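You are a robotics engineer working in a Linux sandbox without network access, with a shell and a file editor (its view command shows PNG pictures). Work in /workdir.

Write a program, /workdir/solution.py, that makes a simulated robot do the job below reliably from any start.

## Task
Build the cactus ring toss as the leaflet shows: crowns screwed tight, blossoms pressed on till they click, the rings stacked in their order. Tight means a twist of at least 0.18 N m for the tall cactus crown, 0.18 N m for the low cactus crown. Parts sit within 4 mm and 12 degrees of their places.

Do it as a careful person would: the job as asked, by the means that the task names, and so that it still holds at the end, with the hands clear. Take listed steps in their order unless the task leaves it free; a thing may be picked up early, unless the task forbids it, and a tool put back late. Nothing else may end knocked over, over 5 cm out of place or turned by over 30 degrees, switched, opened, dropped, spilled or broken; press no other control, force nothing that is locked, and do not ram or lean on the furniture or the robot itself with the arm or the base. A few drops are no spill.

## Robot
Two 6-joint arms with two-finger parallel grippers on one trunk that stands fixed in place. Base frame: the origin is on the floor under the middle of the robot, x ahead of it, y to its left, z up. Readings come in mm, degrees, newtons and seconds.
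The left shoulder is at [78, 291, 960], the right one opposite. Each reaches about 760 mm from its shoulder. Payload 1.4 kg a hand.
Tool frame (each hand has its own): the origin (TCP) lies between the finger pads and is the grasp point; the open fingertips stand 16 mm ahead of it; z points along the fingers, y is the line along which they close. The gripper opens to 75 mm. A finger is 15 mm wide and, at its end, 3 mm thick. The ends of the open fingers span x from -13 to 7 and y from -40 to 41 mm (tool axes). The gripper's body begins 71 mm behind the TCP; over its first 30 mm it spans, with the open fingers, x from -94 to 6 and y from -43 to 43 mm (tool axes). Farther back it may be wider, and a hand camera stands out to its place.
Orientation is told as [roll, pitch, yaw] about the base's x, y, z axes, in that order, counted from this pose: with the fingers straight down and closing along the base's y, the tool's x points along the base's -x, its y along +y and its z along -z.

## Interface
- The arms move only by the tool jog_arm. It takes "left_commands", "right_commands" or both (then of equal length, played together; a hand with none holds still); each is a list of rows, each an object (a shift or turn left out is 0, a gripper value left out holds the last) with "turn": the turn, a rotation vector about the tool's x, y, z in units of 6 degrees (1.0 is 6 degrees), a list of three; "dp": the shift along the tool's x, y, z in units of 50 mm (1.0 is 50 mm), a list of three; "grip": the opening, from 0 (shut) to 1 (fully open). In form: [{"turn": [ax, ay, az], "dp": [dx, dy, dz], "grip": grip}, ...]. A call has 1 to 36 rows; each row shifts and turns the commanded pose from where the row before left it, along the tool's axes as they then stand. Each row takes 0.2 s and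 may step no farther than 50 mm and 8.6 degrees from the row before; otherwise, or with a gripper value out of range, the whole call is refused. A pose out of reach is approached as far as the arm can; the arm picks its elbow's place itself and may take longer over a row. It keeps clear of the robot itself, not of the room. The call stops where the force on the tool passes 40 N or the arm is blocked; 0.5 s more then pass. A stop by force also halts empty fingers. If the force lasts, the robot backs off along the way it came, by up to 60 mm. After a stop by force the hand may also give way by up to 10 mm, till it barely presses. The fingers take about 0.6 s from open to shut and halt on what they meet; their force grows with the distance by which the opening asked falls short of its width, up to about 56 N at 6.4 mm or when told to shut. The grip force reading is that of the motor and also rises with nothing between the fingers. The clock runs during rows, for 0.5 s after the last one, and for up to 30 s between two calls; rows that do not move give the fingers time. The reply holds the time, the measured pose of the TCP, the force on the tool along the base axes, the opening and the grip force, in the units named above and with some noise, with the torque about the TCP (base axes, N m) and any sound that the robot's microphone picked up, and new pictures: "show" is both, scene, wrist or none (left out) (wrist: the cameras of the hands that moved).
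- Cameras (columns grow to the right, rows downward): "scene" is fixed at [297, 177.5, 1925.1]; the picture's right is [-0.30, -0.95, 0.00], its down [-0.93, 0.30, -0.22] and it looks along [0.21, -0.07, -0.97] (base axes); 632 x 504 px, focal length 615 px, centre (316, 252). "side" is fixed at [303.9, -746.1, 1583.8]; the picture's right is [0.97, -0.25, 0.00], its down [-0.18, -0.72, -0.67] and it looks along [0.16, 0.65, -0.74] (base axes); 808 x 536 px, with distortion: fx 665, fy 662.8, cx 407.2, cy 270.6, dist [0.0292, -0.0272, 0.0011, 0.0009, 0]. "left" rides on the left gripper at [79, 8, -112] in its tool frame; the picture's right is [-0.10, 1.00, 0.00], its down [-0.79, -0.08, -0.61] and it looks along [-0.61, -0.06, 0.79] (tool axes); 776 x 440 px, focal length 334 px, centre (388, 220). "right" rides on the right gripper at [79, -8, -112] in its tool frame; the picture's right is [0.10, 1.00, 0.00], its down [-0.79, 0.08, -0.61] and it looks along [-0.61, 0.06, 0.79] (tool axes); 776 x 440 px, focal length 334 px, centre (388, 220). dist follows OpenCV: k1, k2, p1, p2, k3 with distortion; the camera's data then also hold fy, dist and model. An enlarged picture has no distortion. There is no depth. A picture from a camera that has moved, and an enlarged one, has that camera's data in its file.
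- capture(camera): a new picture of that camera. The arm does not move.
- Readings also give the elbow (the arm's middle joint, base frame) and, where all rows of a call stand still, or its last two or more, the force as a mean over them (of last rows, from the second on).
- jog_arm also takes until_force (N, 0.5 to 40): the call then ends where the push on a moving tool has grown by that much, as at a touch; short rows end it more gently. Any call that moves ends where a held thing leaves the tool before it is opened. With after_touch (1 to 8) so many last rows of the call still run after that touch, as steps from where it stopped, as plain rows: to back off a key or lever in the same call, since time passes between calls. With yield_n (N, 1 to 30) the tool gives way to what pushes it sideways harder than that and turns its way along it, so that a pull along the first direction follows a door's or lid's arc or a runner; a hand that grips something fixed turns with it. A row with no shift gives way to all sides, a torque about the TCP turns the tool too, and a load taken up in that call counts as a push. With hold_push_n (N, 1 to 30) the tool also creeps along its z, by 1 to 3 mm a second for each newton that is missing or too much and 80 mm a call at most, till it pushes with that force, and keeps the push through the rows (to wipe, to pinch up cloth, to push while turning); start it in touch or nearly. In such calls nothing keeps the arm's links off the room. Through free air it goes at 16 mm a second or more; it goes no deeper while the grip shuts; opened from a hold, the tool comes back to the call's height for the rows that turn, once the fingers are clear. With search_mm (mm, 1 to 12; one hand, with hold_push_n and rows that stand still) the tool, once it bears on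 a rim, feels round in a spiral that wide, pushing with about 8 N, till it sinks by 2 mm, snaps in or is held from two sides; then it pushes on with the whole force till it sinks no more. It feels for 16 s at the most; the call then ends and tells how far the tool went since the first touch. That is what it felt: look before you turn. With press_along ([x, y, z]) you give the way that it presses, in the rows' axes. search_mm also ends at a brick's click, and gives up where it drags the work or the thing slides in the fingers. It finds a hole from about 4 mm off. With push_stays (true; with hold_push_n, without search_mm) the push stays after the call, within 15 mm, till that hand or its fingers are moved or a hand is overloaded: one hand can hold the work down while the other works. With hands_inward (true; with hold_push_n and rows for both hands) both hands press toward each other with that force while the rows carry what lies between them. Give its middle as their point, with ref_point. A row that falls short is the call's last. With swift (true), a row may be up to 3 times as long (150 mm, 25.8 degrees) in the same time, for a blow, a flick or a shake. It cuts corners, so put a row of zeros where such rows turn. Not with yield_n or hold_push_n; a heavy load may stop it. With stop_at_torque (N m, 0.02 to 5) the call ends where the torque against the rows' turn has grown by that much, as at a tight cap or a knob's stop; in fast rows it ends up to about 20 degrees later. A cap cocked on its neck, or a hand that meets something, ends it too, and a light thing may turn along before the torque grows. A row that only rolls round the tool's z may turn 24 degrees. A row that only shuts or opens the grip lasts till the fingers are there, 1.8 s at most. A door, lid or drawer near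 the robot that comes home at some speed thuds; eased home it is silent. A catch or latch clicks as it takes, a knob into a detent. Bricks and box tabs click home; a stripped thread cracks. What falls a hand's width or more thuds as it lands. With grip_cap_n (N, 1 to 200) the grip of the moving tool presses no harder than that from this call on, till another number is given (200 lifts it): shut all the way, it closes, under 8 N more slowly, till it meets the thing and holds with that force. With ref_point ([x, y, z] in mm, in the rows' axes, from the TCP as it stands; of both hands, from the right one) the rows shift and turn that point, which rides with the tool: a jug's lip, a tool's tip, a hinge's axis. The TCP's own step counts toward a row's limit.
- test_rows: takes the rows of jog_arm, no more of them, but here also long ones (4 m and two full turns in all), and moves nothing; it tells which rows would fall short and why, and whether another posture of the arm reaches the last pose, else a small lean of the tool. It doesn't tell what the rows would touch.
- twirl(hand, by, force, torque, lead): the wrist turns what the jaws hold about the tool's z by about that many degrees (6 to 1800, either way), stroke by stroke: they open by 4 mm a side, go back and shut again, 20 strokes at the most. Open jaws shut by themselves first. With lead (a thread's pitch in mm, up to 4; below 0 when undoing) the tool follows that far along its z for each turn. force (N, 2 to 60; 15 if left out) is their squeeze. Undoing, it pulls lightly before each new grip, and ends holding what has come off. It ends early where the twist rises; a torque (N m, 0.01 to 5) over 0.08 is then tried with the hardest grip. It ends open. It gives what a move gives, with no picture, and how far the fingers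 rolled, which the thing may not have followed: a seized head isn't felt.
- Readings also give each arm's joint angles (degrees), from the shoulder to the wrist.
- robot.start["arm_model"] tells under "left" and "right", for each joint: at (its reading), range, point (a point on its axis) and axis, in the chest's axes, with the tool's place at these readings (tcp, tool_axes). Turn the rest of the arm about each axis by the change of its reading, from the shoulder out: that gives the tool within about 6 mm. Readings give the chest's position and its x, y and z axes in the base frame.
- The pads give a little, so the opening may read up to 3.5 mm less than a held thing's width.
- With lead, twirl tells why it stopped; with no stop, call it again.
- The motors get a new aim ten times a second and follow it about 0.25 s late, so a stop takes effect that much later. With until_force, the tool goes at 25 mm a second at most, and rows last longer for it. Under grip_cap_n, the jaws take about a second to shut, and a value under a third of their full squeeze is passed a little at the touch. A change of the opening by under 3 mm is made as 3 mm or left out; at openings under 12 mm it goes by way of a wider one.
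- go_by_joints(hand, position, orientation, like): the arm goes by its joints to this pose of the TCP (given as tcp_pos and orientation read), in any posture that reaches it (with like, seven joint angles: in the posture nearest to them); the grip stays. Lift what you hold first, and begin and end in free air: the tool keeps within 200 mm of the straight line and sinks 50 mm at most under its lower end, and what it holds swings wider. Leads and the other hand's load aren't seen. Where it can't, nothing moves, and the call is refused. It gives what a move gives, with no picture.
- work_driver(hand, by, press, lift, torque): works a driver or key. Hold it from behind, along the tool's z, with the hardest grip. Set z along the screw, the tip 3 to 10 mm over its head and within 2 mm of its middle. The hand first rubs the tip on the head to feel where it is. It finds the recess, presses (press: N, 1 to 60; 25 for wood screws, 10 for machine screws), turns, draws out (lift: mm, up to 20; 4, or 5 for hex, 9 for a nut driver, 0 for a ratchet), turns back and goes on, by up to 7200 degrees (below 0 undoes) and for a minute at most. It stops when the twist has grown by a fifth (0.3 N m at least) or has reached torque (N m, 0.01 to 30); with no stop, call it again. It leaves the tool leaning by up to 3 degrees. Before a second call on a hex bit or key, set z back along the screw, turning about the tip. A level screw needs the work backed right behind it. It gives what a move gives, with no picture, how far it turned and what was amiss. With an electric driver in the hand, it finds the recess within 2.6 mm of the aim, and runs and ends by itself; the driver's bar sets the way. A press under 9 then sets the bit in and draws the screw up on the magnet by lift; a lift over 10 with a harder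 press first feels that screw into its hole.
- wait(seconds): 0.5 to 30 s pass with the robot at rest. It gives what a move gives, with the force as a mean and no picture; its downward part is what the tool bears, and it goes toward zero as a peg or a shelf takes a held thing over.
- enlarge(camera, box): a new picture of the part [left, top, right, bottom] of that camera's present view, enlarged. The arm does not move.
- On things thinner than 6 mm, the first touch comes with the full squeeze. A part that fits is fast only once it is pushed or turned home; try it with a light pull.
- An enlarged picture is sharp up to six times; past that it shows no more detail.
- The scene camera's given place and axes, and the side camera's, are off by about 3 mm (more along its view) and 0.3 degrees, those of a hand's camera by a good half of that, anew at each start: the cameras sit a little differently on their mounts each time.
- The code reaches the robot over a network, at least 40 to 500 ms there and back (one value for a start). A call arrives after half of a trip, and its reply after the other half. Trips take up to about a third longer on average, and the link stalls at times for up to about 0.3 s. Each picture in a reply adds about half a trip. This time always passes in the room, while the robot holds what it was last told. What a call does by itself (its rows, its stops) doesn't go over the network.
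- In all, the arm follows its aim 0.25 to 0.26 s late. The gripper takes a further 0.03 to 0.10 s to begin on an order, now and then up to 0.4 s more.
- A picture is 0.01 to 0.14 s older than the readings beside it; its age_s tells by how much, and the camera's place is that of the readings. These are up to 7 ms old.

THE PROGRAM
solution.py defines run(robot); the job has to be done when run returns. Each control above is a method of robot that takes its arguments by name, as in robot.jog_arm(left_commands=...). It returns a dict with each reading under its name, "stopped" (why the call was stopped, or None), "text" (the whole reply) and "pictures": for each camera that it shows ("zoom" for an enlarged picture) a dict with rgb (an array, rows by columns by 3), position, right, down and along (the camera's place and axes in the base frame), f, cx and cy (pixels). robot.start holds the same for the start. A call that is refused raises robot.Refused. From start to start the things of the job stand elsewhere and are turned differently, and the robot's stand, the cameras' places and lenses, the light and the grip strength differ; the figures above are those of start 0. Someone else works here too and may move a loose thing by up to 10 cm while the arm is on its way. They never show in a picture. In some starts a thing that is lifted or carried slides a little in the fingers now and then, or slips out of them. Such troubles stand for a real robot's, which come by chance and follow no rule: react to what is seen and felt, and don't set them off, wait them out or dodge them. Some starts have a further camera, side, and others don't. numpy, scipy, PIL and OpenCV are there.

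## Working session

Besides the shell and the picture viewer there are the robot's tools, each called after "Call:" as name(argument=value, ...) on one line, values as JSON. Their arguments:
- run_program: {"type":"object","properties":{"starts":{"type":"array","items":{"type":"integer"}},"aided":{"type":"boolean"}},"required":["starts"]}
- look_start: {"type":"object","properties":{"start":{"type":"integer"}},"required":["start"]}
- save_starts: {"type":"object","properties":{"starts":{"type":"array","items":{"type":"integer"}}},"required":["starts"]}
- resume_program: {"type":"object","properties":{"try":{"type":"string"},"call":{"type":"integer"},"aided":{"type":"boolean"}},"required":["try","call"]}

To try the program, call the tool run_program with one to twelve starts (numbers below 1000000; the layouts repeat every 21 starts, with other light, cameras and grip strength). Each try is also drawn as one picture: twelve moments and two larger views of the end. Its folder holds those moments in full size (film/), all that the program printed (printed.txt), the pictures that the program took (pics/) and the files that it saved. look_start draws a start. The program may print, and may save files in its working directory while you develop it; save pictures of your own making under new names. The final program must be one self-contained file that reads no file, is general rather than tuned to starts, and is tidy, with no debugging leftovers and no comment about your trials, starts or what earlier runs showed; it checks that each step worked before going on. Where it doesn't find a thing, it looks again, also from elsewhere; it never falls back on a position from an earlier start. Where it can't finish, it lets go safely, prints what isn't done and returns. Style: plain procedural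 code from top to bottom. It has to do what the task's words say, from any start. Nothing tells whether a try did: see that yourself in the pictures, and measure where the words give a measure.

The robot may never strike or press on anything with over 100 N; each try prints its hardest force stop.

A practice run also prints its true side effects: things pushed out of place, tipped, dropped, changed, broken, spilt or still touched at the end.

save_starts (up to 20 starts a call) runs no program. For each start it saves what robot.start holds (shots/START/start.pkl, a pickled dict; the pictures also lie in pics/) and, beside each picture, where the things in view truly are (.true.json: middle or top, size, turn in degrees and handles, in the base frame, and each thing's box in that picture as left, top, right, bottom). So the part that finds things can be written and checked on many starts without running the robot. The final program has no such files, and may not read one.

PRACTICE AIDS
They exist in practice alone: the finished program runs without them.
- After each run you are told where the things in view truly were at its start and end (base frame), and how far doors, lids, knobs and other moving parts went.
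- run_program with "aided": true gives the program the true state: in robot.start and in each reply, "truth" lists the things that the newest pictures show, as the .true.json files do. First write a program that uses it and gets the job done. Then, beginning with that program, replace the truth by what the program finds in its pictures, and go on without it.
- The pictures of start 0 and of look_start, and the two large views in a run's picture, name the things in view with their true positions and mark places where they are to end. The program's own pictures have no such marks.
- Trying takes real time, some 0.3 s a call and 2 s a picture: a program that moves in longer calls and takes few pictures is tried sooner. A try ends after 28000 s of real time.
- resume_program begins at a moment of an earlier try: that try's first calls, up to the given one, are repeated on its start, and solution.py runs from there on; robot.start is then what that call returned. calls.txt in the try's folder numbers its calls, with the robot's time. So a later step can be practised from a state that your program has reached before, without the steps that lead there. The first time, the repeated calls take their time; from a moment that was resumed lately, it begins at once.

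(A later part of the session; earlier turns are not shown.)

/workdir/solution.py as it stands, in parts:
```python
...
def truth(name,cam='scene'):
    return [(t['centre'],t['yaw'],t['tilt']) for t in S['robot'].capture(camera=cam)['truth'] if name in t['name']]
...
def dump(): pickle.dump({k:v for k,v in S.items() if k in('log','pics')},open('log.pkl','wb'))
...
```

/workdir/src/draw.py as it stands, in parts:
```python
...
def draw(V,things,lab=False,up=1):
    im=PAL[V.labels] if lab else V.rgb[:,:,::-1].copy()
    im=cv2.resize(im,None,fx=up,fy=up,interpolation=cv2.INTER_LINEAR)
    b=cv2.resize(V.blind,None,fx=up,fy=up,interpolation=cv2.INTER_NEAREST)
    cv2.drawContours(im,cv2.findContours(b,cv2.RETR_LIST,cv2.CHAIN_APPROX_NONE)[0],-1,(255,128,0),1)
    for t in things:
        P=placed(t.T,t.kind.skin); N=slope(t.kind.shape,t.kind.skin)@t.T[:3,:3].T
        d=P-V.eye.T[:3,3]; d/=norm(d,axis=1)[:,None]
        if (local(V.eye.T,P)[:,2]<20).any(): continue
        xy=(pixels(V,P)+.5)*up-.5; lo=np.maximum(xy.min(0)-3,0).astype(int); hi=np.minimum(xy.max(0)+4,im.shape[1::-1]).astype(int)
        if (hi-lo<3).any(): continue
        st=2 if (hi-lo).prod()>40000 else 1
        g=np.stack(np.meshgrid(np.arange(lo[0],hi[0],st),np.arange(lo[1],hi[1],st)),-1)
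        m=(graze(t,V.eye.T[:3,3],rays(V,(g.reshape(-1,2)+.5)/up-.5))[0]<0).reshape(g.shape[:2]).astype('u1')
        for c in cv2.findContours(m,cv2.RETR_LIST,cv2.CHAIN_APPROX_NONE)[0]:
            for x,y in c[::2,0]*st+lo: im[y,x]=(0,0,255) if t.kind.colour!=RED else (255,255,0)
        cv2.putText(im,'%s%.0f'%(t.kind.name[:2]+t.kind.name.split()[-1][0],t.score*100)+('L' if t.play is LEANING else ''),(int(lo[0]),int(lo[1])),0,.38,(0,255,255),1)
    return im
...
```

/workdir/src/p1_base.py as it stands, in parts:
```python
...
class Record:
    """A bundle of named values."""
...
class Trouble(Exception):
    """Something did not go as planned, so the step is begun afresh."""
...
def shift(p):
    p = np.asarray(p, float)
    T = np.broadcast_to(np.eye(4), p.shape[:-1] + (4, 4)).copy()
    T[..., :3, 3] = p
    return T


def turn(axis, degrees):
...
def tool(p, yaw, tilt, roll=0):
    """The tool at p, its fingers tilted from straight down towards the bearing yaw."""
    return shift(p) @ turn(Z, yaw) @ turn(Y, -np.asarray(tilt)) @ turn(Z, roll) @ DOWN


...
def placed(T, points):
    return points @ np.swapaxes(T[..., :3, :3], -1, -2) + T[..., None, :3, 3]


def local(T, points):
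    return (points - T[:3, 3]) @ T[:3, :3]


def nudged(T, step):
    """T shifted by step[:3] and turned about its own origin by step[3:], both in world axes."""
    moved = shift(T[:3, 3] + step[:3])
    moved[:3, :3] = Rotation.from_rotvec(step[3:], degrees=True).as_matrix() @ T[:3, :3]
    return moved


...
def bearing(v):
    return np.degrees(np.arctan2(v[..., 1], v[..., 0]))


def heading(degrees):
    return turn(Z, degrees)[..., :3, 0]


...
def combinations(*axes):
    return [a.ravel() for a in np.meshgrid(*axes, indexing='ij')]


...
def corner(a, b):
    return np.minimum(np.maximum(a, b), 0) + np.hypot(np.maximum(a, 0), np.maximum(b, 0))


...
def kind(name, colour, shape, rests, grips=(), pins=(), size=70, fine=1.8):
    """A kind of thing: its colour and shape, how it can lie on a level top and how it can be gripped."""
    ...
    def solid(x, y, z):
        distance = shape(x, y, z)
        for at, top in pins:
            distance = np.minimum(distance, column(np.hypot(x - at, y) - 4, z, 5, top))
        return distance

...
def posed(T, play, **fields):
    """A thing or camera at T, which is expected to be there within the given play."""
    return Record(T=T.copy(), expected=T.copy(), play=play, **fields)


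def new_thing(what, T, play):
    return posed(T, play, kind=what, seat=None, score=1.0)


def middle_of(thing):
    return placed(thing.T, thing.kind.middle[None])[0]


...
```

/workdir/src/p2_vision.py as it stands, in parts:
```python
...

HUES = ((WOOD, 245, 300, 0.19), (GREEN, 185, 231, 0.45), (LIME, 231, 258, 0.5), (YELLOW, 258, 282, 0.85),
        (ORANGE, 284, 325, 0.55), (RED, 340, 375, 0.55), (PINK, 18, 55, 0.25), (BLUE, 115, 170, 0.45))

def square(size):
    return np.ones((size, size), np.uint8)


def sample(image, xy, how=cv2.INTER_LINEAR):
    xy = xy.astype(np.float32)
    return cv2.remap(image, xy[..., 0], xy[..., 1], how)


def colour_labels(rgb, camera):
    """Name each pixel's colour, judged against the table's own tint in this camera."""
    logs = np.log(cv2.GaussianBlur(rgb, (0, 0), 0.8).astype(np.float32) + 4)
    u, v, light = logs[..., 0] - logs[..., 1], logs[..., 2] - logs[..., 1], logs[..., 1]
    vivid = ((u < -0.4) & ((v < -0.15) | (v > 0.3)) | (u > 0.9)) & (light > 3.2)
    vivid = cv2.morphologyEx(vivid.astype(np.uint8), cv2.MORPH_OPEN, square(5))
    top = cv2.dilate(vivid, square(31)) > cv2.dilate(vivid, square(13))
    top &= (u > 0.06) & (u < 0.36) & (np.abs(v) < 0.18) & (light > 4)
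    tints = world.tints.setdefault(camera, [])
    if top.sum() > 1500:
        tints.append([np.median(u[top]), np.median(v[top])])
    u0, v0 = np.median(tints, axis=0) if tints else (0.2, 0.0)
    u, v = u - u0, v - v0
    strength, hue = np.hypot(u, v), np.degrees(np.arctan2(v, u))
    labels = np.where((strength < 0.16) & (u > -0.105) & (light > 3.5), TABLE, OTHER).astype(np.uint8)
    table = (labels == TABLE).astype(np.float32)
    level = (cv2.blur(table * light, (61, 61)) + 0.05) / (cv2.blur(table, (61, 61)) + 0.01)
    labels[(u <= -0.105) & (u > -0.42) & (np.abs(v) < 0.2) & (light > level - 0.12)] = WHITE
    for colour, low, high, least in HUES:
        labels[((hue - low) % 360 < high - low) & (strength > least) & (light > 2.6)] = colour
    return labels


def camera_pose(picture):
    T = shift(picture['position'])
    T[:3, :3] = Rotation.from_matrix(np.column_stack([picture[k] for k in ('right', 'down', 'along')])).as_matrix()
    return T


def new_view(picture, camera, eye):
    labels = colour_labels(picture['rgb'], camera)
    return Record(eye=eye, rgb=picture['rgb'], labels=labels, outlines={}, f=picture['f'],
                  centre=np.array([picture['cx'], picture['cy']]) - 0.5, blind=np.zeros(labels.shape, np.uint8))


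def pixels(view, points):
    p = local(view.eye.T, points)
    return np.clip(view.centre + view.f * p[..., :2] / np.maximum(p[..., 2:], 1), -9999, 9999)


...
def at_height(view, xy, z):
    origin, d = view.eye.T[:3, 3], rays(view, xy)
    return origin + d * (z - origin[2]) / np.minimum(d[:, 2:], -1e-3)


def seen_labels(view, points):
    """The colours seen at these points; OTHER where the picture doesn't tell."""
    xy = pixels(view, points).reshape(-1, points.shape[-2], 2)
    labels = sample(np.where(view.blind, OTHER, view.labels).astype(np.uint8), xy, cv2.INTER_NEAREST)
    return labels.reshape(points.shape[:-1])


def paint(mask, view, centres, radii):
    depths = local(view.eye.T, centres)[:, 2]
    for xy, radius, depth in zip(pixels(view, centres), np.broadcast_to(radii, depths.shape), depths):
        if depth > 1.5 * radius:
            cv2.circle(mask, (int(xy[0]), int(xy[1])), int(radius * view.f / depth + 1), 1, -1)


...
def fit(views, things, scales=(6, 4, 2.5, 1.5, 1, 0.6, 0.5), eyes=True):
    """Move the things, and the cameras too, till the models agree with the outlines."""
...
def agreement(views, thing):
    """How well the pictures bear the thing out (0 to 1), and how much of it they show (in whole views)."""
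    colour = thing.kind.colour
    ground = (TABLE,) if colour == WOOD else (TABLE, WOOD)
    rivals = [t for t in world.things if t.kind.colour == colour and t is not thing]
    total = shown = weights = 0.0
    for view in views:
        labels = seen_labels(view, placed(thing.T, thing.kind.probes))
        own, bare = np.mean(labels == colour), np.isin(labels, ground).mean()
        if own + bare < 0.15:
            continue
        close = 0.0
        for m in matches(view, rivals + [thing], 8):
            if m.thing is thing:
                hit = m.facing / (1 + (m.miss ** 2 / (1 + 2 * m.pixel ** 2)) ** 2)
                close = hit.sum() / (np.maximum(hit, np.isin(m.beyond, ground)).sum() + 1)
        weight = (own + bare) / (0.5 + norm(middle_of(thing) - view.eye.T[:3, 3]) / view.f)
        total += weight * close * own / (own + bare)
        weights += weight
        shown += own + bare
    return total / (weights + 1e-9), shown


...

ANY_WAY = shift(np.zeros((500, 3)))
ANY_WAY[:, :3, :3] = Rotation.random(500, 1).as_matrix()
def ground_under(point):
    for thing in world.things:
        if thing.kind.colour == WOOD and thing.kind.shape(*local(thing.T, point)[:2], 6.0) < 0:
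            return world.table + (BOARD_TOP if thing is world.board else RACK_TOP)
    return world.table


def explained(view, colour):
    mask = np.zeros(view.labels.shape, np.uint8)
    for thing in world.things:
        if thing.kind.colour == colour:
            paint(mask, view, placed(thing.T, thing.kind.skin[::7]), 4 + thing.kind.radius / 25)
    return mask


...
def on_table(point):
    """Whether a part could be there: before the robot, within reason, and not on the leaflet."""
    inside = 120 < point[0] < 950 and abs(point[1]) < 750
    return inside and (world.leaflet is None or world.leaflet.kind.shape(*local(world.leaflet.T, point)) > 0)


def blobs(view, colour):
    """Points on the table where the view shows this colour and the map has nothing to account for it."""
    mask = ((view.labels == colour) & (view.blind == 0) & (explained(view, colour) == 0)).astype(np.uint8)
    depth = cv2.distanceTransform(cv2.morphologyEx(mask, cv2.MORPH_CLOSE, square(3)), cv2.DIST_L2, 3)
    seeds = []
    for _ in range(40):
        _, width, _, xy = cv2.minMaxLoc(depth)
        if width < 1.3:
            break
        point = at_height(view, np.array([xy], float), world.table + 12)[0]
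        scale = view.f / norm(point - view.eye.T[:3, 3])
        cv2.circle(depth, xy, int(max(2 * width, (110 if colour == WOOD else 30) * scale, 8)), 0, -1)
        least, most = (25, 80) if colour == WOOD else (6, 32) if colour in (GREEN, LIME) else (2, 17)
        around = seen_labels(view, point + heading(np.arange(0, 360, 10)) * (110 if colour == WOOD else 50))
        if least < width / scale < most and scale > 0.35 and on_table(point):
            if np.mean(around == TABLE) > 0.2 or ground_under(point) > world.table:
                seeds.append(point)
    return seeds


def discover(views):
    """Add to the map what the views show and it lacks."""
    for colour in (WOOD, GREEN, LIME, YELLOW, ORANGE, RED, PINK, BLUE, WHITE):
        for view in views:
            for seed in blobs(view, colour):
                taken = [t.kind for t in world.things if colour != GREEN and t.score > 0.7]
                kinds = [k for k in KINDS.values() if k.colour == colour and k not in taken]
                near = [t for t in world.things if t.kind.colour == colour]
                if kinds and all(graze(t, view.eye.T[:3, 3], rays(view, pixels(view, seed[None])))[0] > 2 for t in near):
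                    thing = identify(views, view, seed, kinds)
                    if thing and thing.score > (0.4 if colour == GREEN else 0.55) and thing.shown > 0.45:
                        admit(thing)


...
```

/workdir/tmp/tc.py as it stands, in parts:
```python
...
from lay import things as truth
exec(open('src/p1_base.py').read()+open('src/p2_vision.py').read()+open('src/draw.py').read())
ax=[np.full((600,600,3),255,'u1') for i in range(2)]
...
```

View /workdir/tmp/a.png

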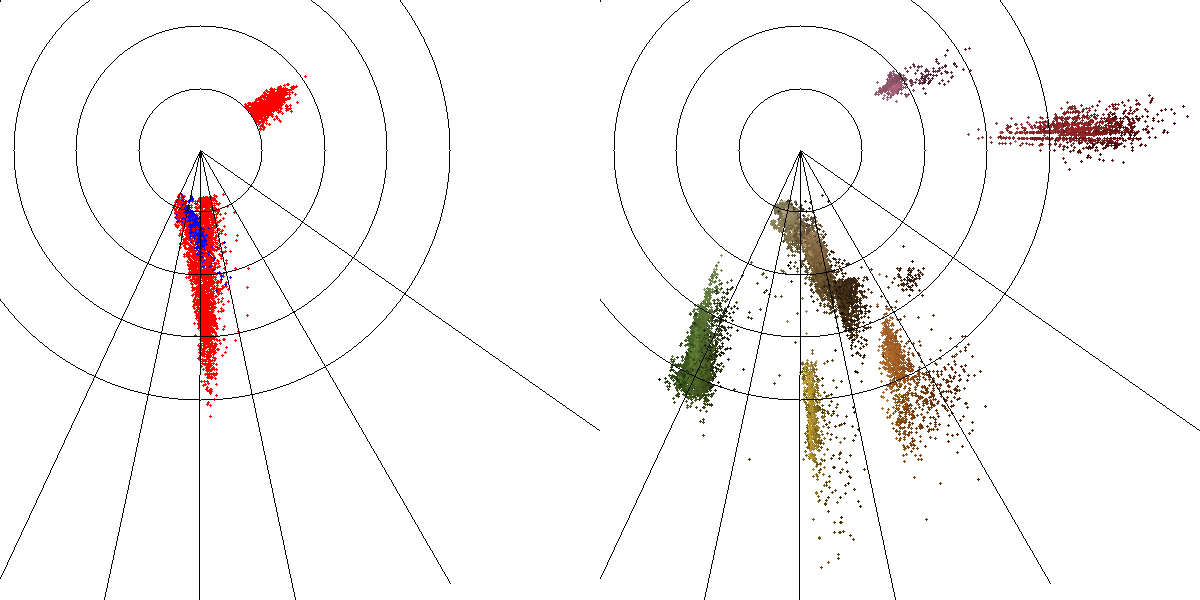

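```bash
cd /workdir; python - <<'E'
s=open('src/p2_vision.py').read()
def rep(a,b):
    global s
    assert s.count(a)==1,(s.count(a),a); s=s.replace(a,b)
rep("""(LIME, 231, 258, 0.5), (YELLOW, 258, 282, 0.85),
        (ORANGE, 284, 325, 0.55), (RED, 340, 375, 0.55), (PINK, 18, 55, 0.25), (BLUE, 115, 170, 0.45))""",
"""(LIME, 231, 258, 0.5), (YELLOW, 258, 277, 0.56),
        (YELLOW, 258, 284, 0.85), (ORANGE, 292, 325, 0.55), (ORANGE, 284, 325, 0.85), (RED, 340, 375, 0.55),
        (PINK, 18, 55, 0.25), (BLUE, 115, 170, 0.45))""")
rep("""(light > 2.6)] = colour
    return labels""","""(light > 2.6)] = colour
    for petals in (PINK, YELLOW):
        mask = (labels == petals).astype(np.uint8)
        cv2.drawContours(labels, cv2.findContours(mask, cv2.RETR_EXTERNAL, cv2.CHAIN_APPROX_SIMPLE)[0], -1, petals, -1)
    return labels""")
rep("""def new_view(picture, camera, eye):
    labels = colour_labels(picture['rgb'], camera)
    return Record(eye=eye, rgb=picture['rgb'], labels=labels, outlines={}, f=picture['f'],
                  centre=np.array([picture['cx'], picture['cy']]) - 0.5, blind=np.zeros(labels.shape, np.uint8))
""","""def new_view(picture, camera, eye):
    labels = colour_labels(picture['rgb'], camera)
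    return Record(camera=camera, eye=eye, rgb=picture['rgb'], labels=labels, outlines={}, f=picture['f'],
                  centre=np.array([picture['cx'], picture['cy']]) - 0.5)
""")
rep("""    labels = sample(np.where(view.blind, OTHER, view.labels).astype(np.uint8), xy, cv2.INTER_NEAREST)
    return labels.reshape(points.shape[:-1])""","""    return sample(view.labels, xy, cv2.INTER_NEAREST).reshape(points.shape[:-1])""")
rep("""                close = hit.sum() / (np.maximum(hit, np.isin(m.beyond, ground)).sum() + 1)""",
"""                stray = np.isin(m.beyond, ground) | (colour == WOOD) & (m.beyond == OTHER) & (m.miss < -3)
                close = hit.sum() / (np.maximum(hit, stray).sum() + 1)""")
a=s.index("def blobs("); b=s.index("def discover(")
s=s[:a]+'''def blobs(view, colour):
    """Points on the table where the view shows this colour and the map has nothing to account for it."""
    mask = ((view.labels == colour) & (explained(view, colour) == 0)).astype(np.uint8)
    mask = cv2.morphologyEx(mask, cv2.MORPH_CLOSE, square(3))
    depth = cv2.distanceTransform(mask, cv2.DIST_L2, 3)
    least, most = (14, 80) if colour == WOOD else (6, 32) if colour in (GREEN, LIME) else (2.5, 17)
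    _, patches, boxes, _ = cv2.connectedComponentsWithStats(mask)
    seeds = []
    for _ in range(60):
        _, width, _, xy = cv2.minMaxLoc(depth)
        if width < 1.3 or len(seeds) > 11:
            break
        point = at_height(view, np.array([xy], float), world.table + 12)[0]
        scale = view.f / norm(point - view.eye.T[:3, 3])
        patch = patches[xy[1], xy[0]]
        if colour == WHITE and not 30 < boxes[patch, 2:4].max() / scale < 130:
            depth[patches == patch] = 0
            continue
        cv2.circle(depth, xy, int(max(2 * width, (100 if colour == WOOD else 30) * scale, 8)), 0, -1)
        around = seen_labels(view, point + heading(np.arange(0, 360, 10)) * (110 if colour == WOOD else 50))
        if least < width / scale < most and scale > 0.35 and on_table(point):
            if np.mean(around == TABLE) > 0.2 or ground_under(point) > world.table:
                seeds.append(point)
    return seeds


'''+s[b:]
rep("""def discover(views):
    \"\"\"Add to the map what the views show and it lacks.\"\"\"
    for colour in (WOOD, GREEN, LIME, YELLOW, ORANGE, RED, PINK, BLUE, WHITE):
""","""def discover(views, colours=PART_COLOURS):
    \"\"\"Add to the map what the views show and it lacks.\"\"\"
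    for colour in colours:
""")
rep("ANY_WAY = shift","PART_COLOURS = (GREEN, LIME, YELLOW, ORANGE, RED, PINK, BLUE, WHITE)\nANY_WAY = shift")
open('src/p2_vision.py','w').write(s)
s=open('src/draw.py').read()
s=s.replace("""    b=cv2.resize(V.blind,None,fx=up,fy=up,interpolation=cv2.INTER_NEAREST)
    cv2.drawContours(im,cv2.findContours(b,cv2.RETR_LIST,cv2.CHAIN_APPROX_NONE)[0],-1,(255,128,0),1)
""","")
open('src/draw.py','w').write(s)
E
cat > src/p3_arms.py <<'E'
# ---------------------------------------------------------------- the arms

LOWEST = np.array([-140, -88, 19, -88, -88, -118])
HIGHEST = np.array([140, 118, 175, 88, 88, 118])
FRICTION = np.array([0.18, 0.8, 0.45, 0.45, 0.4, 0.25])  # degrees by which each joint trails its command
SAG = np.array([0, 0.05, 0.1, 0, 0, 0])
STIFFNESS = np.array([1.4, 1.4, 1.4, 0.26, 0.175, 0.175])  # N m per degree
UPPER_ARM, FOREARM, CRANK, WRIST, HAND = 264.0, 252.24, 13.76, 74.0, np.array([44, 0, 166.3])
FULL_OPENING = 75.0


def links(q):
    """Upper arm, forearm, wrist and tool, seen from the shoulder, at the joint angles q."""
    upper = turn(Z, q[..., 0]) @ shift([20, 0, 0]) @ turn(Y, q[..., 1])
    fore = upper @ shift([0, 0, UPPER_ARM]) @ turn(Y, q[..., 2] - CRANK)
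    wrist = fore @ shift([0, 0, FOREARM]) @ turn(Y, q[..., 3] + CRANK)
    return upper, fore, wrist, wrist @ shift([0, 0, WRIST]) @ turn(X, q[..., 4]) @ turn(Z, q[..., 5]) @ shift(HAND)


def angles(T):
    """Joint angles for a tool pose seen from the shoulder; out of reach gives a straight elbow."""
    centre = T[..., :3, 3] - T[..., :3, :3] @ HAND
    swing = bearing(centre)
    M = turn(Z, -swing)[..., :3, :3] @ T[..., :3, :3]
    pitch = np.arctan2(M[..., 0, 2], M[..., 2, 2]) % (2 * np.pi)
    out = norm(centre[..., :2], axis=-1) - 20 - WRIST * np.sin(pitch)
    up = centre[..., 2] - WRIST * np.cos(pitch)
    bend = np.arccos(np.clip((out ** 2 + up ** 2 - UPPER_ARM ** 2 - FOREARM ** 2) / (2 * UPPER_ARM * FOREARM), -1, 1))
    lean = np.arctan2(out, up) - np.arctan2(FOREARM * np.sin(bend), UPPER_ARM + FOREARM * np.cos(bend))
    rest = [lean, bend, pitch - lean - bend, -np.arcsin(np.clip(M[..., 1, 2], -1, 1)),
            np.arctan2(M[..., 1, 0], M[..., 1, 1])]
    return np.stack([swing, *np.degrees(rest)], axis=-1) + [0, 0, CRANK, -CRANK, 0, 0]


def tool_at(arm, q):
    return arm.drift @ arm.base @ links(q + arm.offsets)[3]


def joints_for(arm, T):
    return angles(inverse(arm.drift @ arm.base) @ T) - arm.offsets


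def leeway(arm, q):
    """Degrees left to the nearest joint limit."""
    return np.minimum(np.minimum(q - LOWEST, HIGHEST - q).min(-1), q[..., 2] + arm.offsets[2] - LOWEST[2])


def read_pose(reply, name):
    T = shift(reply[name + '_tcp_pos'])
    T[:3, :3] = Rotation.from_euler('xyz', reply[name + '_orientation'], degrees=True).as_matrix()
    return T @ DOWN


def new_arm(name, side):
    start = world.robot.start
    shoulder = shift([60, 300 * side, 960])
    q = angles(inverse(shoulder) @ read_pose(start, name))
    mount = inverse(read_pose(start, name)) @ camera_pose(start['pictures'][name])
    return Record(name=name, side=side, shoulder=shoulder, base=shoulder, drift=np.eye(4), offsets=np.zeros(6),
                  given_mount=mount, mount=mount, q=q, goal=q, command=q, opening=start[name + '_opening'],
                  held=None, grasp=None, calibrated=False)


def other(arm):
    return world.arms[arm is world.arms[0]]


# ---------------------------------------------------------------- keeping clear

# Balls that fill the hand: x, y, z, radius. A finger's y counts from its inner face.
FINGER = np.array([[-3, 1.5, 13, 2.5], [5, 1.5, 13, 2.5], [4, 3, 3, 3.5], [-4, 3, 3, 3.5], [-12, 3, 3, 3.5],
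                   [2, 5, -11, 5.5], [-10, 5, -11, 5.5], [-23, 4, -11, 4.5], [0, 7.5, -27, 8], [-18, 7.5, -27, 8],
                   [-36, 6, -27, 6.5], [-4, 11, -45, 11], [-26, 11, -45, 11], [-50, 9, -44, 9], [-70, 8, -52, 8],
                   [-86, 11, -58, 11], [-5, 20, -60, 11], [-32, 20, -60, 11], [-60, 20, -60, 11], [-86, 24, -58, 9]])
PALM = np.array([[x, y, -73, 13] for x in (-6, -44, -82) for y in (-31, 0, 31)]
                + [[-44, 0, z, 31] for z in (-100, -135, -170)]
                + [[x, 4, -119, 7] for x in (0, 20, 40, 60)] + [[82, 8, -117, 17]])
LIMBS = (np.array([[0, 0, 90, 45], [0, 0, 170, 45], [0, 0, 264, 58]]),
         np.array([[0, 0, 70, 50], [0, 0, 135, 45], [0, 0, 195, 40], [0, 0, 252, 40]]),
         np.array([[0, 0, 35, 38], [-48, 0, 74, 34], [-75, 0, 74, 34]]))


def balls(arm, q, opening, load=True):
    """Centres (one set for each row of q) and radii of balls that fill the arm and what it holds."""
    fingers = [(FINGER + np.outer(np.broadcast_to(opening, len(q)) / 2, [0, 1, 0, 0])[:, None]) * [1, s, 1, 1]
               for s in (1, -1)]
    hand = [PALM * [1, arm.side, 1, 1]]
    if arm.held and load:
        hand.append(np.column_stack([placed(arm.grasp, arm.held.kind.sparse), np.full(40, 2)]))
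    frames = [arm.drift @ arm.base @ frame for frame in links(q + arm.offsets)]
    groups = list(zip(frames, LIMBS)) + [(frames[3], group) for group in fingers + hand]
    return (np.concatenate([placed(frame, group[..., :3]) for frame, group in groups], axis=1),
            np.concatenate([group.reshape(-1, *group.shape[-2:])[0, :, 3] for _, group in groups]))


def box_distance(points, centre, half):
    beyond = np.abs(points - centre) - half
    return norm(np.maximum(beyond, 0), axis=-1) + np.minimum(beyond.max(-1), 0)


def room(points, radii, things):
    """For each set of balls, the least distance to these things."""
    least = np.full(points.shape[:-1], 60.0)
    low, high = points.min((0, 1)), points.max((0, 1))
    for thing in things:
        middle, reach = middle_of(thing), thing.kind.radius + 40
        if (middle + reach + 40 > low).all() and (middle - reach - 40 < high).all():
            near = ((points - middle) ** 2).sum(-1) < (reach + radii) ** 2
            distance = thing.kind.solid(*local(thing.T, points[near]).T) - np.broadcast_to(radii, near.shape)[near]
            least[near] = np.minimum(least[near], distance)
    return least.min(-1)


def clearance(arm, q, opening, things=None, load=True, partner=None):
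    """For each row of q, the distance to the nearest obstacle. partner: postures of the other arm to avoid."""
    points, radii = balls(arm, q, opening, load)
    beam = box_distance(local(arm.base, points[:, 4:]), [-2, -300 * arm.side, -92], [123, 420, 26]) - radii[4:] - 6
    # Behind the board the room may overhang the table, so nothing high goes there.
    back = world.back[0] - 0.09 * np.abs(points[..., 1] - world.back[1])
    overhang = corner(back - points[..., 0], world.table + 345 - points[..., 2])
    least = np.minimum((np.minimum(points[..., 2] - world.table - 1, overhang) - radii).min(1), beam.min(1))
    things = [t for t in (world.things if things is None else things) if t is not arm.held]
    least = np.minimum(least, room(points, radii, things + [world.leaflet] * bool(world.leaflet)))
    if partner is not None:
        theirs, sizes = balls(other(arm), partner, other(arm).opening)
        for centre, size in zip(theirs[:, sizes > 8].reshape(-1, 3), np.tile(sizes[sizes > 8], len(theirs))):
            least = np.minimum(least, (norm(points - centre, axis=-1) - radii).min(1) - size - 25)
    return least


# ---------------------------------------------------------------- moving

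def take_readings(reply):
    world.reply = reply
    for arm in world.arms:
        arm.q = angles(inverse(arm.shoulder) @ read_pose(reply, arm.name))
        arm.opening = reply[arm.name + '_opening']


def rows_to(arm, commands):
    """The rows that take the arm's command through these joint angles."""
    rows = []
    for command in commands:
        step = gap(links(command)[3], links(arm.command)[3])
        pieces = int(max(norm(step[:3]) / 46, norm(step[3:]) / 7.8)) + 1
        poses = links(np.linspace(arm.command, command, pieces + 1))[3]
        for move in inverse(poses[:-1]) @ poses[1:]:
            rows.append({'dp': (move[:3, 3] / 50).tolist(),
                         'turn': (Rotation.from_matrix(move[:3, :3]).as_rotvec(degrees=True) / 6).tolist()})
        arm.command = command
    return rows


def rows_along(arm, path, extra=0):
    """Rows for a path of joint angles, each joint led by as much as its friction holds it back."""
    path = np.vstack([arm.goal, path])
    arm.lead = FRICTION * np.tanh(np.diff(path, axis=0) / 0.02) - SAG
    arm.goal = path[-1]
    return rows_to(arm, np.clip(path[1:] + arm.lead + extra, LOWEST + 0.5, HIGHEST - 0.5))


def play(arm, rows, **options):
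    for first in range(0, len(rows), 36):
        take_readings(world.robot.jog_arm(**{arm.name + '_commands': rows[first:first + 36]}, **options))
        if world.reply['stopped']:
            arm.goal = arm.command = arm.q
            raise Trouble(world.reply['stopped'])


def eased(count):
    share = np.arange(1, count + 1) / count
    return share - 0.7 * np.sin(2 * np.pi * share) / (2 * np.pi)


def straight(arm, T, speed):
    """Joint angles along the straight way from the arm's goal to T, at about that many mm a second."""
    start = tool_at(arm, arm.goal)
    step = gap(T, start)
    count = int(max(norm(step[:3]), 4 * norm(step[3:])) / (0.2 * speed)) + 1
    path = joints_for(arm, np.array([nudged(start, step * share) for share in eased(count)]))
    if leeway(arm, path).min() < min(0, leeway(arm, arm.goal)):
        raise Trouble('a pose is out of reach')
    return path


def glide(arm, T, speed=60):
    play(arm, rows_along(arm, straight(arm, T, speed)))


def settle(arm, tolerance=0.7):
    """In free air, work off what the joints still lack of their goal."""
    for _ in range(4):
        step = gap(tool_at(arm, arm.goal), tool_at(arm, arm.q))
        if norm(step[:3]) < tolerance and norm(step[3:]) < 0.6:
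            break
        lack = arm.goal - arm.q
        way = np.sign(lack) * (np.abs(lack) > 0.06)
        lead = np.maximum(way * (arm.command - arm.goal + 0.8 * lack), way * (0.8 * way * FRICTION - SAG))
        play(arm, rows_to(arm, [np.where(way, arm.goal + way * np.minimum(lead, FRICTION + 1.5), arm.command)]))


def set_fingers(arm, opening, **options):
    play(arm, [{'grip': min(opening / FULL_OPENING, 1.0)}], **options)


def route(arm, goal):
    """Joint angles, from the arm's present goal on, between which the way to this goal is free."""
    ends = np.array([arm.goal, goal])
    tools = tool_at(arm, ends)
    partner = other(arm).q[None]
    at_ends = clearance(arm, ends, arm.opening, partner=partner)
    inward = -heading(ends[:, 0])
    vias = [shift(inward[i] * back + [0, 0, up]) @ tools[i] for i in (0, 1)
            for up, back in ((50, 0), (110, 0), (190, 0), (40, 70), (110, 80), (190, 90), (0, -70), (130, -70))]
    vias += [tool(arm.shoulder[:3, 3] + heading(a) * out + [0, 0, up], a, 30)
             for a in arm.side * np.array([-50, -15, 25, 60]) for out, up in ((300, 70), (400, 40))]
    vias = joints_for(arm, np.array(vias))
    vias = vias[leeway(arm, vias) > 2]
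    nodes = np.vstack([ends, vias[clearance(arm, vias, arm.opening, partner=partner) > 3]])

    def length(a, b):
        return norm((nodes[a] - nodes[b]) * [9, 8, 6, 4, 3, 2])

    def free(a, b):
        path = np.linspace(nodes[a], nodes[b], int(length(a, b) / 12) + 3)
        tips = tool_at(arm, path)[:, None, :3, 3]
        away = norm(tips - tools[:, :3, 3], axis=-1)
        height = np.minimum((tools[:, 2, 3] - 12 + 0.6 * norm((tips - tools[:, :3, 3])[..., :2], axis=-1)).min(1),
                            world.table + 110)
        margin = np.minimum((np.minimum(at_ends, 8) - 2 + 0.1 * away).min(1), 14 if arm.calibrated else 30)
        return (tips[:, 0, 2] > height).all() and (clearance(arm, path, arm.opening, partner=partner) > margin).all()

    queue, done = [(0.0, 0.0, [0])], set()
    while queue:
        _, cost, way = heapq.heappop(queue)
        if way[-1] not in done and (len(way) == 1 or free(*way[-2:])):
            if way[-1] == 1:
                return nodes[way]
            done.add(way[-1])
            for i in set(range(len(nodes))) - done:
                so_far = cost + length(way[-1], i) + 60
                heapq.heappush(queue, (so_far + length(i, 1), so_far, way + [i]))
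    raise Trouble('no free way for the %s arm' % arm.name)


def travel(arm, goal):
    """Go to these joint angles by a free way."""
    if np.abs(goal - arm.goal).max() < 0.05:
        return
    way, path = route(arm, goal), []
    for a, b in zip(way, way[1:]):
        steps = np.array([gap(B, A) for poses in [links(np.linspace(a, b, 9))[3]] for A, B in zip(poses, poses[1:])])
        count = int(8 * max(norm(steps[:, :3], axis=1).max() / 28, norm(steps[:, 3:], axis=1).max() / 5.5)) + 2
        path.append(a + np.outer(eased(count), b - a))
    play(arm, rows_along(arm, np.vstack(path)))
    if norm(gap(tool_at(arm, arm.goal), tool_at(arm, arm.q))[:3]) > 15:
        arm.goal = arm.command = arm.q
        raise Trouble('the %s arm did not get where it was sent' % arm.name)


def park(arm):
    travel(arm, angles(inverse(arm.shoulder) @ tool([215, 550 * arm.side, 1030], 55 * arm.side, 10)))


E
cat > src/p4_look.py <<'E'
# ---------------------------------------------------------------- looking

SIGHT = np.array([-0.34, 0, 0.94])  # the middle of what a hand camera sees past the fingers, in tool axes


def hide_arms(view, skip=None):
    """Blank out whatever the arms cover in a picture."""
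    mask = np.zeros(view.labels.shape, np.uint8)
    for arm in world.arms:
        centres, radii = balls(arm, arm.q[None], arm.opening, load=False)
        if arm is not skip:
            paint(mask, view, centres[0], radii + (3 if arm.calibrated else 15))
            continue
        for side in (1, -1):
            wedge = np.array([[7, 0, 16], [-6, 0, 16], [7, 4, 16], [7, 25, -52], [-94, 0, -50], [7, 0, -60]])
            wedge = (wedge + [0, arm.opening / 2, 0]) * [1, side, 1]
            xy = pixels(view, placed(view.eye.T @ inverse(arm.mount), wedge)).astype(np.int32)
            cv2.fillConvexPoly(mask, cv2.convexHull(xy), 1)
        mask[int(view.centre[1] + 0.3 * view.f):] = 1
    view.labels[(cv2.dilate(mask, square(9)) > 0) & np.isin(view.labels, (TABLE, WHITE))] = OTHER
    return view


def scene_view(point=None):
    """A picture from the scene camera, enlarged around the point if one is given."""
    if point is None:
        picture = world.robot.capture(camera='scene')['pictures']['scene']
    else:
        size = np.array(world.overview.labels.shape[::-1])
        part = size * min(0.5, 300 * world.overview.f / norm(point - world.scene_eye.T[:3, 3]) / size[0])
        start = np.clip(pixels(world.overview, point[None])[0] - part / 2, 0, size - part)
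        box = [int(v) for v in (*start, *(start + part))]
        picture = world.robot.enlarge(camera='scene', box=box)['pictures']['zoom']
    return hide_arms(new_view(picture, 'scene', world.scene_eye))


def hand_view(arm):
    picture = world.robot.capture(camera=arm.name)['pictures'][arm.name]
    arm.q = angles(inverse(arm.shoulder) @ camera_pose(picture) @ inverse(arm.given_mount))
    eye = posed(arm.base @ links(arm.q + arm.offsets)[3] @ arm.mount, CALIBRATED if arm.calibrated else UNCALIBRATED)
    view = hide_arms(new_view(picture, arm.name, eye), skip=arm)
    view.q = arm.q
    return view


def trust_eye(arm, view):
    """From now on reckon the hand's place from where the fit has put its camera."""
    arm.drift = view.eye.T @ inverse(view.eye.expected)


def in_picture(view, point, border=0.0):
    size = np.array(view.labels.shape[::-1])
    return (np.abs(pixels(view, point[None])[0] / size - 0.5) < 0.5 - border).all()


def viewpoint(arm, target, yaw, tilt, distance, partner=None, spread_yaw=60):
    """Free joint angles from which the hand's camera sees the target, as near to the wish as may be."""
    turns, tips, steps = combinations(np.linspace(-spread_yaw, spread_yaw, 9), np.arange(-20, 31, 10), [0, 60, 130, 220])
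    poses = tool([0, 0, 0], yaw + turns, tilt + tips - 20)
    sight = poses[:, :3, :3] @ SIGHT
    eyes = target - (distance + steps)[:, None] * sight
    q = joints_for(arm, shift(eyes - poses[:, :3, :3] @ arm.mount[:3, 3]) @ poses)
    cost = np.abs(turns) / 25 + np.abs(tips) / 15 + steps / 90
    usable = np.flatnonzero((leeway(arm, q) > 5) & (poses[:, 2, 2] < -0.3))
    if len(usable):
        free = clearance(arm, q[usable], FULL_OPENING, partner=other(arm).q[None] if partner is None else partner)
        lines = target - sight[usable, None] * np.arange(45, distance - 40, 8.0)[:, None]
        cost[usable] += 3 * (room(lines, np.zeros(lines.shape[1]), world.things) < 12)
        usable = usable[free > (25 if arm.calibrated else 50)]
    if not len(usable):
        raise Trouble('no place to look from')
    return q[usable[cost[usable].argmin()]]


def bring_round(view):
    """Turn a camera whose direction is known only roughly till the map falls on the right colours."""
    points = np.vstack([placed(t.T, t.kind.probes[::2 if t.kind.colour == WOOD else 15]) for t in world.things])
    colours = np.concatenate([[t.kind.colour] * len(t.kind.probes[::2 if t.kind.colour == WOOD else 15])
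                              for t in world.things])
    span = np.arange(-9, 9.1, 1.5)
    turns = Rotation.from_rotvec(np.column_stack(combinations(span, span, span[2:-2:2])), degrees=True).as_matrix()
    p = local(view.eye.T, points) @ turns
    xy = view.centre + view.f * p[..., :2] / np.maximum(p[..., 2:], 1)
    scores = np.zeros(len(turns))
    for colour in set(colours) - {WHITE}:
        merit = (view.labels == colour) - 0.4 * (view.labels == TABLE)
        scores += sample(cv2.GaussianBlur(merit.astype(np.float32), (0, 0), 4), xy[:, colours == colour]).sum(1)
    view.eye.T[:3, :3] = view.eye.T[:3, :3] @ turns[scores.argmax()]


def fit_arm(arm, views):
    """Find the joint offsets, the shoulder's place and the camera's seat that explain these views."""
    def adopt(x):
        arm.offsets, arm.base, arm.mount = x[:6], nudged(arm.shoulder, np.r_[x[6:11], 0]), nudged(arm.given_mount, x[11:])

    def misfit(x):
        adopt(x)
        eyes = tool_at(arm, np.array([v.q for v in views])) @ arm.mount
        misses = np.array([w @ gap(eye, v.eye.T) for w, eye, v in zip(whiten, eyes, views)])
        return np.r_[(misses / np.sqrt(1 + norm(misses, axis=1, keepdims=True) / 4)).ravel(), x / leeways]

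    leeways = np.array([2.5] * 6 + [6, 6, 6, 0.4, 0.4] + [1.8] * 3 + [0.2] * 3)
    slack = np.diag([0.5] * 3 + [0.01] * 3)
    whiten = [np.linalg.cholesky(inverse(inverse(v.eye.firmness) + slack)).T for v in views]
    adopt(least_squares(misfit, np.zeros(17), x_scale=leeways).x)
    arm.calibrated = True
    for view in views:
        view.eye.T = tool_at(arm, view.q) @ arm.mount
        view.eye.expected, view.eye.play = view.eye.T.copy(), CALIBRATED


def face_board(views):
    """The board's outline is the same both ways round; its posts tell which way it lies."""
    posts = np.array([[x, 0, z] for x, top in ((TALL_POST, 130), (MID_POST, 84)) for z in range(40, top, 5)])
    ways = [world.board.T, world.board.T @ turn(Z, 180)]
    shown = [np.concatenate([seen_labels(v, placed(T, posts)) for v in views]) for T in ways]
    world.board.T = ways[np.argmax([np.sum(s == WOOD) - 2 * np.isin(s, (TABLE, WHITE)).sum() for s in shown])]
    world.board.expected = world.board.T.copy()


def find_leaflet(views):
    """Box in the broad patch behind the board where no camera has seen the bare table."""
    centre = world.board.T[:3, 3]
    x, y = np.meshgrid(np.arange(70, 250, 4.0), np.arange(-520, 520, 4.0), indexing='ij')
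    points = centre + np.stack([x, y, 0 * x], -1)
    labels = np.array([seen_labels(view, points) for view in views])
    paper, bare = (labels == WHITE).sum(0), (labels == TABLE).sum(0)
    covered = cv2.morphologyEx((paper > 1.5 * bare).astype(np.uint8), cv2.MORPH_CLOSE, square(9))
    covered = cv2.morphologyEx(covered, cv2.MORPH_OPEN, np.ones((7, 21), np.uint8))
    _, patches, boxes, _ = cv2.connectedComponentsWithStats(covered)
    lean, front, middle, half = 0.0, 85.0, 0.0, 220.0
    if len(boxes) > 1:
        patch = patches == 1 + boxes[1:, 4].argmax()
        across = np.flatnonzero(patch.any(0))
        side, edge = y[0, across], x[patch.argmax(0)[across], 0]
        lean = np.median((edge[len(edge) // 2:][:len(edge) // 2] - edge[:len(edge) // 2]) / (4 * (len(edge) // 2)))
        front = np.percentile(edge - lean * side, 30)
        foot = side[edge - lean * side < front + 14]
        middle, half = (foot.min() + foot.max()) / 2, np.ptp(foot) / 2 + 6

    def shape(a, b, c):
        return box_distance(np.stack([a - 0.15 * c, b, c], -1), [110, 0, 150], [114, half, 150])

    T = shift(centre + [front + lean * middle, middle, 0]) @ turn(Z, -np.degrees(np.arctan(lean)))
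    world.leaflet = new_thing(Record(shape=shape, solid=shape, middle=np.array([110, 0, 150]), radius=half + 150), T, FIXED)


def review(views, keep=()):
    """Fit the map to fresh views, and strike from it what they don't bear out."""
    things = [t for t in world.things if all(t is not arm.held for arm in world.arms)]
    for thing in things:
        thing.expected[:2, 3] = thing.T[:2, 3]
    fit(views, things, (3, 1.5, 0.8, 0.5))
    for thing in things:
        score, shown = agreement(views, thing)
        if thing.seat is None and shown > 0.5 and thing not in keep:
            thing.score = score
            if score < (0.5 if thing.kind.colour == WOOD else 0.7):
                world.things.remove(thing)


def survey():
    """With the arms aside, bring the map up to date from the scene camera. Gives the views taken."""
    for arm in world.arms:
        park(arm)
    world.overview = scene_view()
    views = [world.overview]
    review(views, keep=[t for t in world.things if t.kind.colour != WOOD and agreement(views, t)[0] > 0.45])
    discover(views, [WOOD])
    for colour in PART_COLOURS:
        if colour == GREEN or not any(t.kind.colour == colour for t in world.things):
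            for seed in blobs(world.overview, colour):
                if not any(in_picture(view, seed, 0.17) for view in views[:-1]):
                    views.insert(0, scene_view(seed))
    discover(views)
    return views


def look_about(arm):
    """Hand pictures of the arm's half of the table from many postures."""
    views = []
    for x, y, yaw, tilt, distance in ((-110, 380, 45, 35, 320), (60, 330, 5, 55, 400), (-170, 200, 0, 22, 330),
                                      (0, 60, -20, 60, 330), (-20, 170, -85, 42, 330), (-190, -40, -75, 38, 320),
                                      (0, 150, 25, 45, 330)):
        target = world.board.T[:3, 3] + [x, y * arm.side, 0]
        try:
            travel(arm, viewpoint(arm, target, yaw * arm.side, tilt, distance))
        except Trouble:
            continue
        views.append(hand_view(arm))
    park(arm)
    return views


def get_bearings():
    """Map the table and learn how the arms and their cameras really stand."""
    above = survey()
    if world.board is None:
        raise Trouble('the board is not to be seen')
    world.board.play = np.array([30, 30, 100, 0.05, 0.05, 30])
    fit(above, [world.board], eyes=False)
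    rise = world.board.T[2, 3] - world.table
    world.table += rise
    world.board.play, world.board.expected = LEVEL, world.board.T.copy()
    for thing in world.things:
        thing.expected[2, 3] += rise * (thing is not world.board)
    fit(above, world.things, eyes=False)
    world.back = world.board.T[:2, 3] + [70, 0]
    own = [look_about(arm) for arm in world.arms]
    views = own[0] + own[1]
    for view in views:
        bring_round(view)
        fit([view], [new_thing(t.kind, t.T, FIXED) for t in world.things], (12, 8, 6, 4, 3, 2, 1.5, 1))
    face_board(views)
    for arm, its in zip(world.arms, own):
        fit_arm(arm, its)
    world.scene_eye.play = np.array([3, 3, 4, 0.3, 0.3, 0.3])
    for last in (False, True):
        find_leaflet(above[-1:] + views)
        review(above + views)
        discover(above + views, (WOOD,) + PART_COLOURS)
        for view in views:
            view.eye.play = UNCALIBRATED
        fit(above + views, world.things)
        for arm, its in zip(world.arms, own):
            fit_arm(arm, its)
    world.scene_eye.expected, world.scene_eye.play = world.scene_eye.T.copy(), FIXED


def set_up(robot):
    world.__dict__.update(robot=robot, things=[], board=None, leaflet=None, tints={}, reply=robot.start)
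    world.arms = [new_arm('left', 1), new_arm('right', -1)]
    world.table = world.arms[0].shoulder[2, 3] - 240
    world.back = np.array([520.0, 0.0])
    world.scene_eye = posed(camera_pose(robot.start['pictures']['scene']), FIXED)


E
cat > src/dev.py <<'E'


# ---- dev recorder
import builtins as _b, pickle as _pk, os as _os, time as _time, traceback as _tb
_run = run
class _Rec:
    def __init__(s, robot):
        s.r = robot; s.Refused = robot.Refused; s.start = robot.start; s.f = open('rec.pkl', 'wb'); s.n = 0; s.put('start', {}, robot.start)
    def put(s, name, kw, r):
        c = dict(r)
        if c.get('pictures'):
            c['pictures'] = {k: {**p, 'rgb': cv2.imencode('.png', p['rgb'], [cv2.IMWRITE_PNG_COMPRESSION, 1])[1]} for k, p in c['pictures'].items()}
        _pk.dump((name, kw, c), s.f); s.f.flush()
    def __getattr__(s, name):
        def call(**kw):
            s.n += 1
            try: r = getattr(s.r, name)(**kw)
            except s.Refused as e:
                s.put(name, kw, {'refused': str(e)}); raise
            s.put(name, kw, r); return r
        return call
def print(*a):
    with open('log.txt', 'a') as f: _b.print('[%d t%.0f c%.0f]' % (world.robot.n, world.reply['t'], _time.process_time()), *a, file=f)
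def run(robot):
    np.set_printoptions(precision=1, suppress=True, linewidth=200)
    try: _run(_Rec(robot))
    except Exception:
        print(_tb.format_exc()); _b.print(_tb.format_exc()[-300:])
    _b.print(open('log.txt').read().strip().split('\n')[-1][:200])
E
cat > src/t_cal.py <<'E'
def run(robot):
    set_up(robot)
    get_bearings()
    for arm in world.arms: print(arm.name, arm.offsets, gap(arm.base, arm.shoulder), gap(arm.mount, arm.given_mount))
    print(world.table, ' '.join('%s:%.2f'%(t.kind.name.replace(' ','')[:7],t.score) for t in world.things))
E
cat > src/replay.py <<'E'
import pickle,sys,glob,time,numpy as np,cv2
np.set_printoptions(precision=1,suppress=True,linewidth=220)
def load(d):
    f=open(glob.glob(f'/workdir/runs/{d}/rec.pkl')[0],'rb'); out=[]
    while True:
        try: out.append(pickle.load(f))
        except Exception: return out
def unpack(r):
    r=dict(r)
    if r.get('pictures'): r['pictures']={k:{**p,'rgb':cv2.imdecode(p['rgb'],1)} for k,p in r['pictures'].items()}
    return r
class End(BaseException): pass
class Replay:
    class Refused(Exception): pass
    def __init__(s,d,stop=None): s.L=load(d); s.start=unpack(s.L[0][2]); s.n=0; s.stop=stop or len(s.L)-1
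    def __getattr__(s,name):
        def call(**kw):
            if s.n>=s.stop: raise End('stop at %d'%s.n)
            s.n+=1
            if s.L[s.n][0]!=name: raise End('diverged at %d: %s vs %s'%(s.n,name,s.L[s.n][0]))
            if 'refused' in s.L[s.n][2]: raise s.Refused(s.L[s.n][2]['refused'])
            return unpack(s.L[s.n][2])
        return call
def code(): return ''.join(open(f).read() for f in sorted(glob.glob('/workdir/src/p[0-9]*.py')))
E
cat > build.sh <<'E'
#!/bin/bash
# usage: build.sh [tail.py]   (dev build with recorder);  build.sh final
cd /workdir
if [ "$1" = final ]; then cat src/p[0-9]*.py > solution.py; else cat src/p[0-9]*.py $1 src/dev.py > solution.py; fi
python -m py_compile solution.py && wc -l solution.py
E
chmod +x build.sh; ./build.sh src/t_cal.py
cat > tmp/tf.py <<'E'
# kinematic fake robot: start picture for scene, no real pictures
import sys; sys.path.insert(0,'src'); from replay import *
exec(code())
class Fake:
    class Refused(Exception): pass
    def __init__(s,start): s.start=start; s.r={k:v for k,v in start.items() if k!='pictures'}; s.T={h:read_pose(start,h) for h in('left','right')}; s.t=0
    def jog_arm(s,**kw):
        for h in s.T:
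            for row in kw.get(h+'_commands',[]):
                M=shift(np.array(row.get('dp',[0,0,0]))*50.); M[:3,:3]=Rotation.from_rotvec(np.array(row.get('turn',[0,0,0]))*6,degrees=True).as_matrix()
                assert norm(row.get('dp',[0]))<=1 and norm(row.get('turn',[0]))<=8.6/6,row
                s.T[h]=s.T[h]@M; s.t+=.2
                if 'grip' in row: s.r[h+'_opening']=row['grip']*75
            s.r[h+'_tcp_pos']=s.T[h][:3,3]; s.r[h+'_orientation']=Rotation.from_matrix((s.T[h]@DOWN)[:3,:3]).as_euler('xyz',degrees=True)
        s.t+=.7; s.r['t']=s.t; return dict(s.r)
if __name__=='__main__':
  sys.path.insert(0,'tmp'); from lay import things as truth
  for s in range(20):
    R=Fake(pickle.load(open(f'shots/{s}/start.pkl','rb'))); set_up(R); t0=time.time()
    for a in world.arms: park(a)
    b=[t for t in truth(s) if 'board' in t['name']][0]; world.board=new_thing(KINDS['board'],shift([*b['centre'][:2],720])@turn(Z,b['yaw']),LEVEL); world.things=[world.board]; world.back=world.board.T[:2,3]+[70,0]
    hand_view=lambda arm:arm.q
    V=[look_about(a) for a in world.arms]; print(s,len(V[0]),len(V[1]),'t',round(R.t),'cpu %.1f'%(time.time()-t0),'minz',min(tool_at(world.arms[0],q)[2,3] for q in V[0]).round())
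    if s in(4,16): print(np.array(V[0]))
E
python tmp/tf.py
```

```text
1137 solution.py
0 7 7 t 65 cpu 1.8 minz 856.0
1 7 7 t 64 cpu 2.0 minz 855.0
2 7 7 t 66 cpu 1.8 minz 856.0
3 7 7 t 65 cpu 1.8 minz 855.0
4 7 7 t 64 cpu 1.6 minz 856.0
[[ 13.8  46.8  58.2  61.8  -8.1 -30.4]
 [ 12.5  29.4  88.3  26.6   4.8   6.6]
 [ -1.5  43.   60.2  75.4  -0.4  -1.6]
 [-10.3  28.8 104.6   6.    6.8   7.9]
 [  5.   54.3  46.1  64.3  15.7  43. ]
 [-20.8  33.2  80.2  55.   14.2  53.3]
 [-13.5  55.   46.8  58.9 -15.7 -36.3]]
5 7 7 t 64 cpu 1.7 minz 856.0
6 7 7 t 64 cpu 1.9 minz 855.0
7 7 7 t 63 cpu 2.0 minz 855.0
8 7 7 t 66 cpu 2.0 minz 842.0
9 7 7 t 65 cpu 2.1 minz 855.0
10 7 7 t 65 cpu 2.0 minz 855.0
11 7 7 t 64 cpu 1.7 minz 854.0
12 7 7 t 63 cpu 1.9 minz 854.0
13 7 7 t 65 cpu 2.4 minz 855.0
14 7 7 t 63 cpu 2.7 minz 873.0
15 7 7 t 65 cpu 2.2 minz 855.0
16 7 7 t 70 cpu 2.0 minz 846.0
[[ 32.9   3.5 119.5  41.3  -3.5 -11.7]
 [ 44.7   2.4 121.9  32.7  28.3  49.3]
 [  8.1  -7.1 125.1  60.   -0.1   8.1]
 [ 15.6   4.2 136.5  20.7  36.2  59.4]
 [ 17.3   6.4 118.2  43.7  17.9  54.8]
 [-23.8  -1.9 125.7  53.4  17.6  81.2]
 [-11.8   6.  104.   58.5  -9.4 -36.3]]
17 7 7 t 62 cpu 1.9 minz 856.0
18 7 7 t 65 cpu 2.1 minz 855.0
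19 7 7 t 63 cpu 2.0 minz 856.0
```

```bash
cd /workdir; cat > tmp/rep.py <<'E'
def edit(f,*pairs):
    s=open('/workdir/src/'+f).read()
    for a,b in zip(pairs[::2],pairs[1::2]):
        assert s.count(a)==1,(s.count(a),a); s=s.replace(a,b)
    open('/workdir/src/'+f,'w').write(s)
def swap(f,name,new):
    import re
    s=open('/workdir/src/'+f).read(); a=s.index('def '+name+'('); m=re.search(r'\n\n\n',s[a:]); b=a+m.start()+1 if m else len(s)
    open('/workdir/src/'+f,'w').write(s[:a]+new.lstrip('\n')+s[b:])
E
python - <<'E'
import sys; sys.path.insert(0,'tmp'); from rep import *
edit('p3_arms.py',"things + [world.leaflet] * bool(world.leaflet)","things + world.fences")
edit('p2_vision.py',"""    return inside and (world.leaflet is None or world.leaflet.kind.shape(*local(world.leaflet.T, point)) > 0)""",
"""    return inside and all(fence.kind.solid(*local(fence.T, point)) > 0 for fence in world.fences)""")
edit('p4_look.py',"""    world.leaflet = new_thing(Record(shape=shape, solid=shape, middle=np.array([110, 0, 150]), radius=half + 150), T, FIXED)
""","""    world.fences = [new_thing(Record(solid=shape, middle=np.array([110, 0, 150]), radius=half + 150), T, FIXED)]
""","leaflet=None,","fences=[],",
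"""    own = [look_about""","""    world.fences = [new_thing(world.board.kind, world.board.T @ turn(Z, 180), FIXED)]
    own = [look_about""")
E
./build.sh src/t_cal.py
```

```text
1138 solution.py
```

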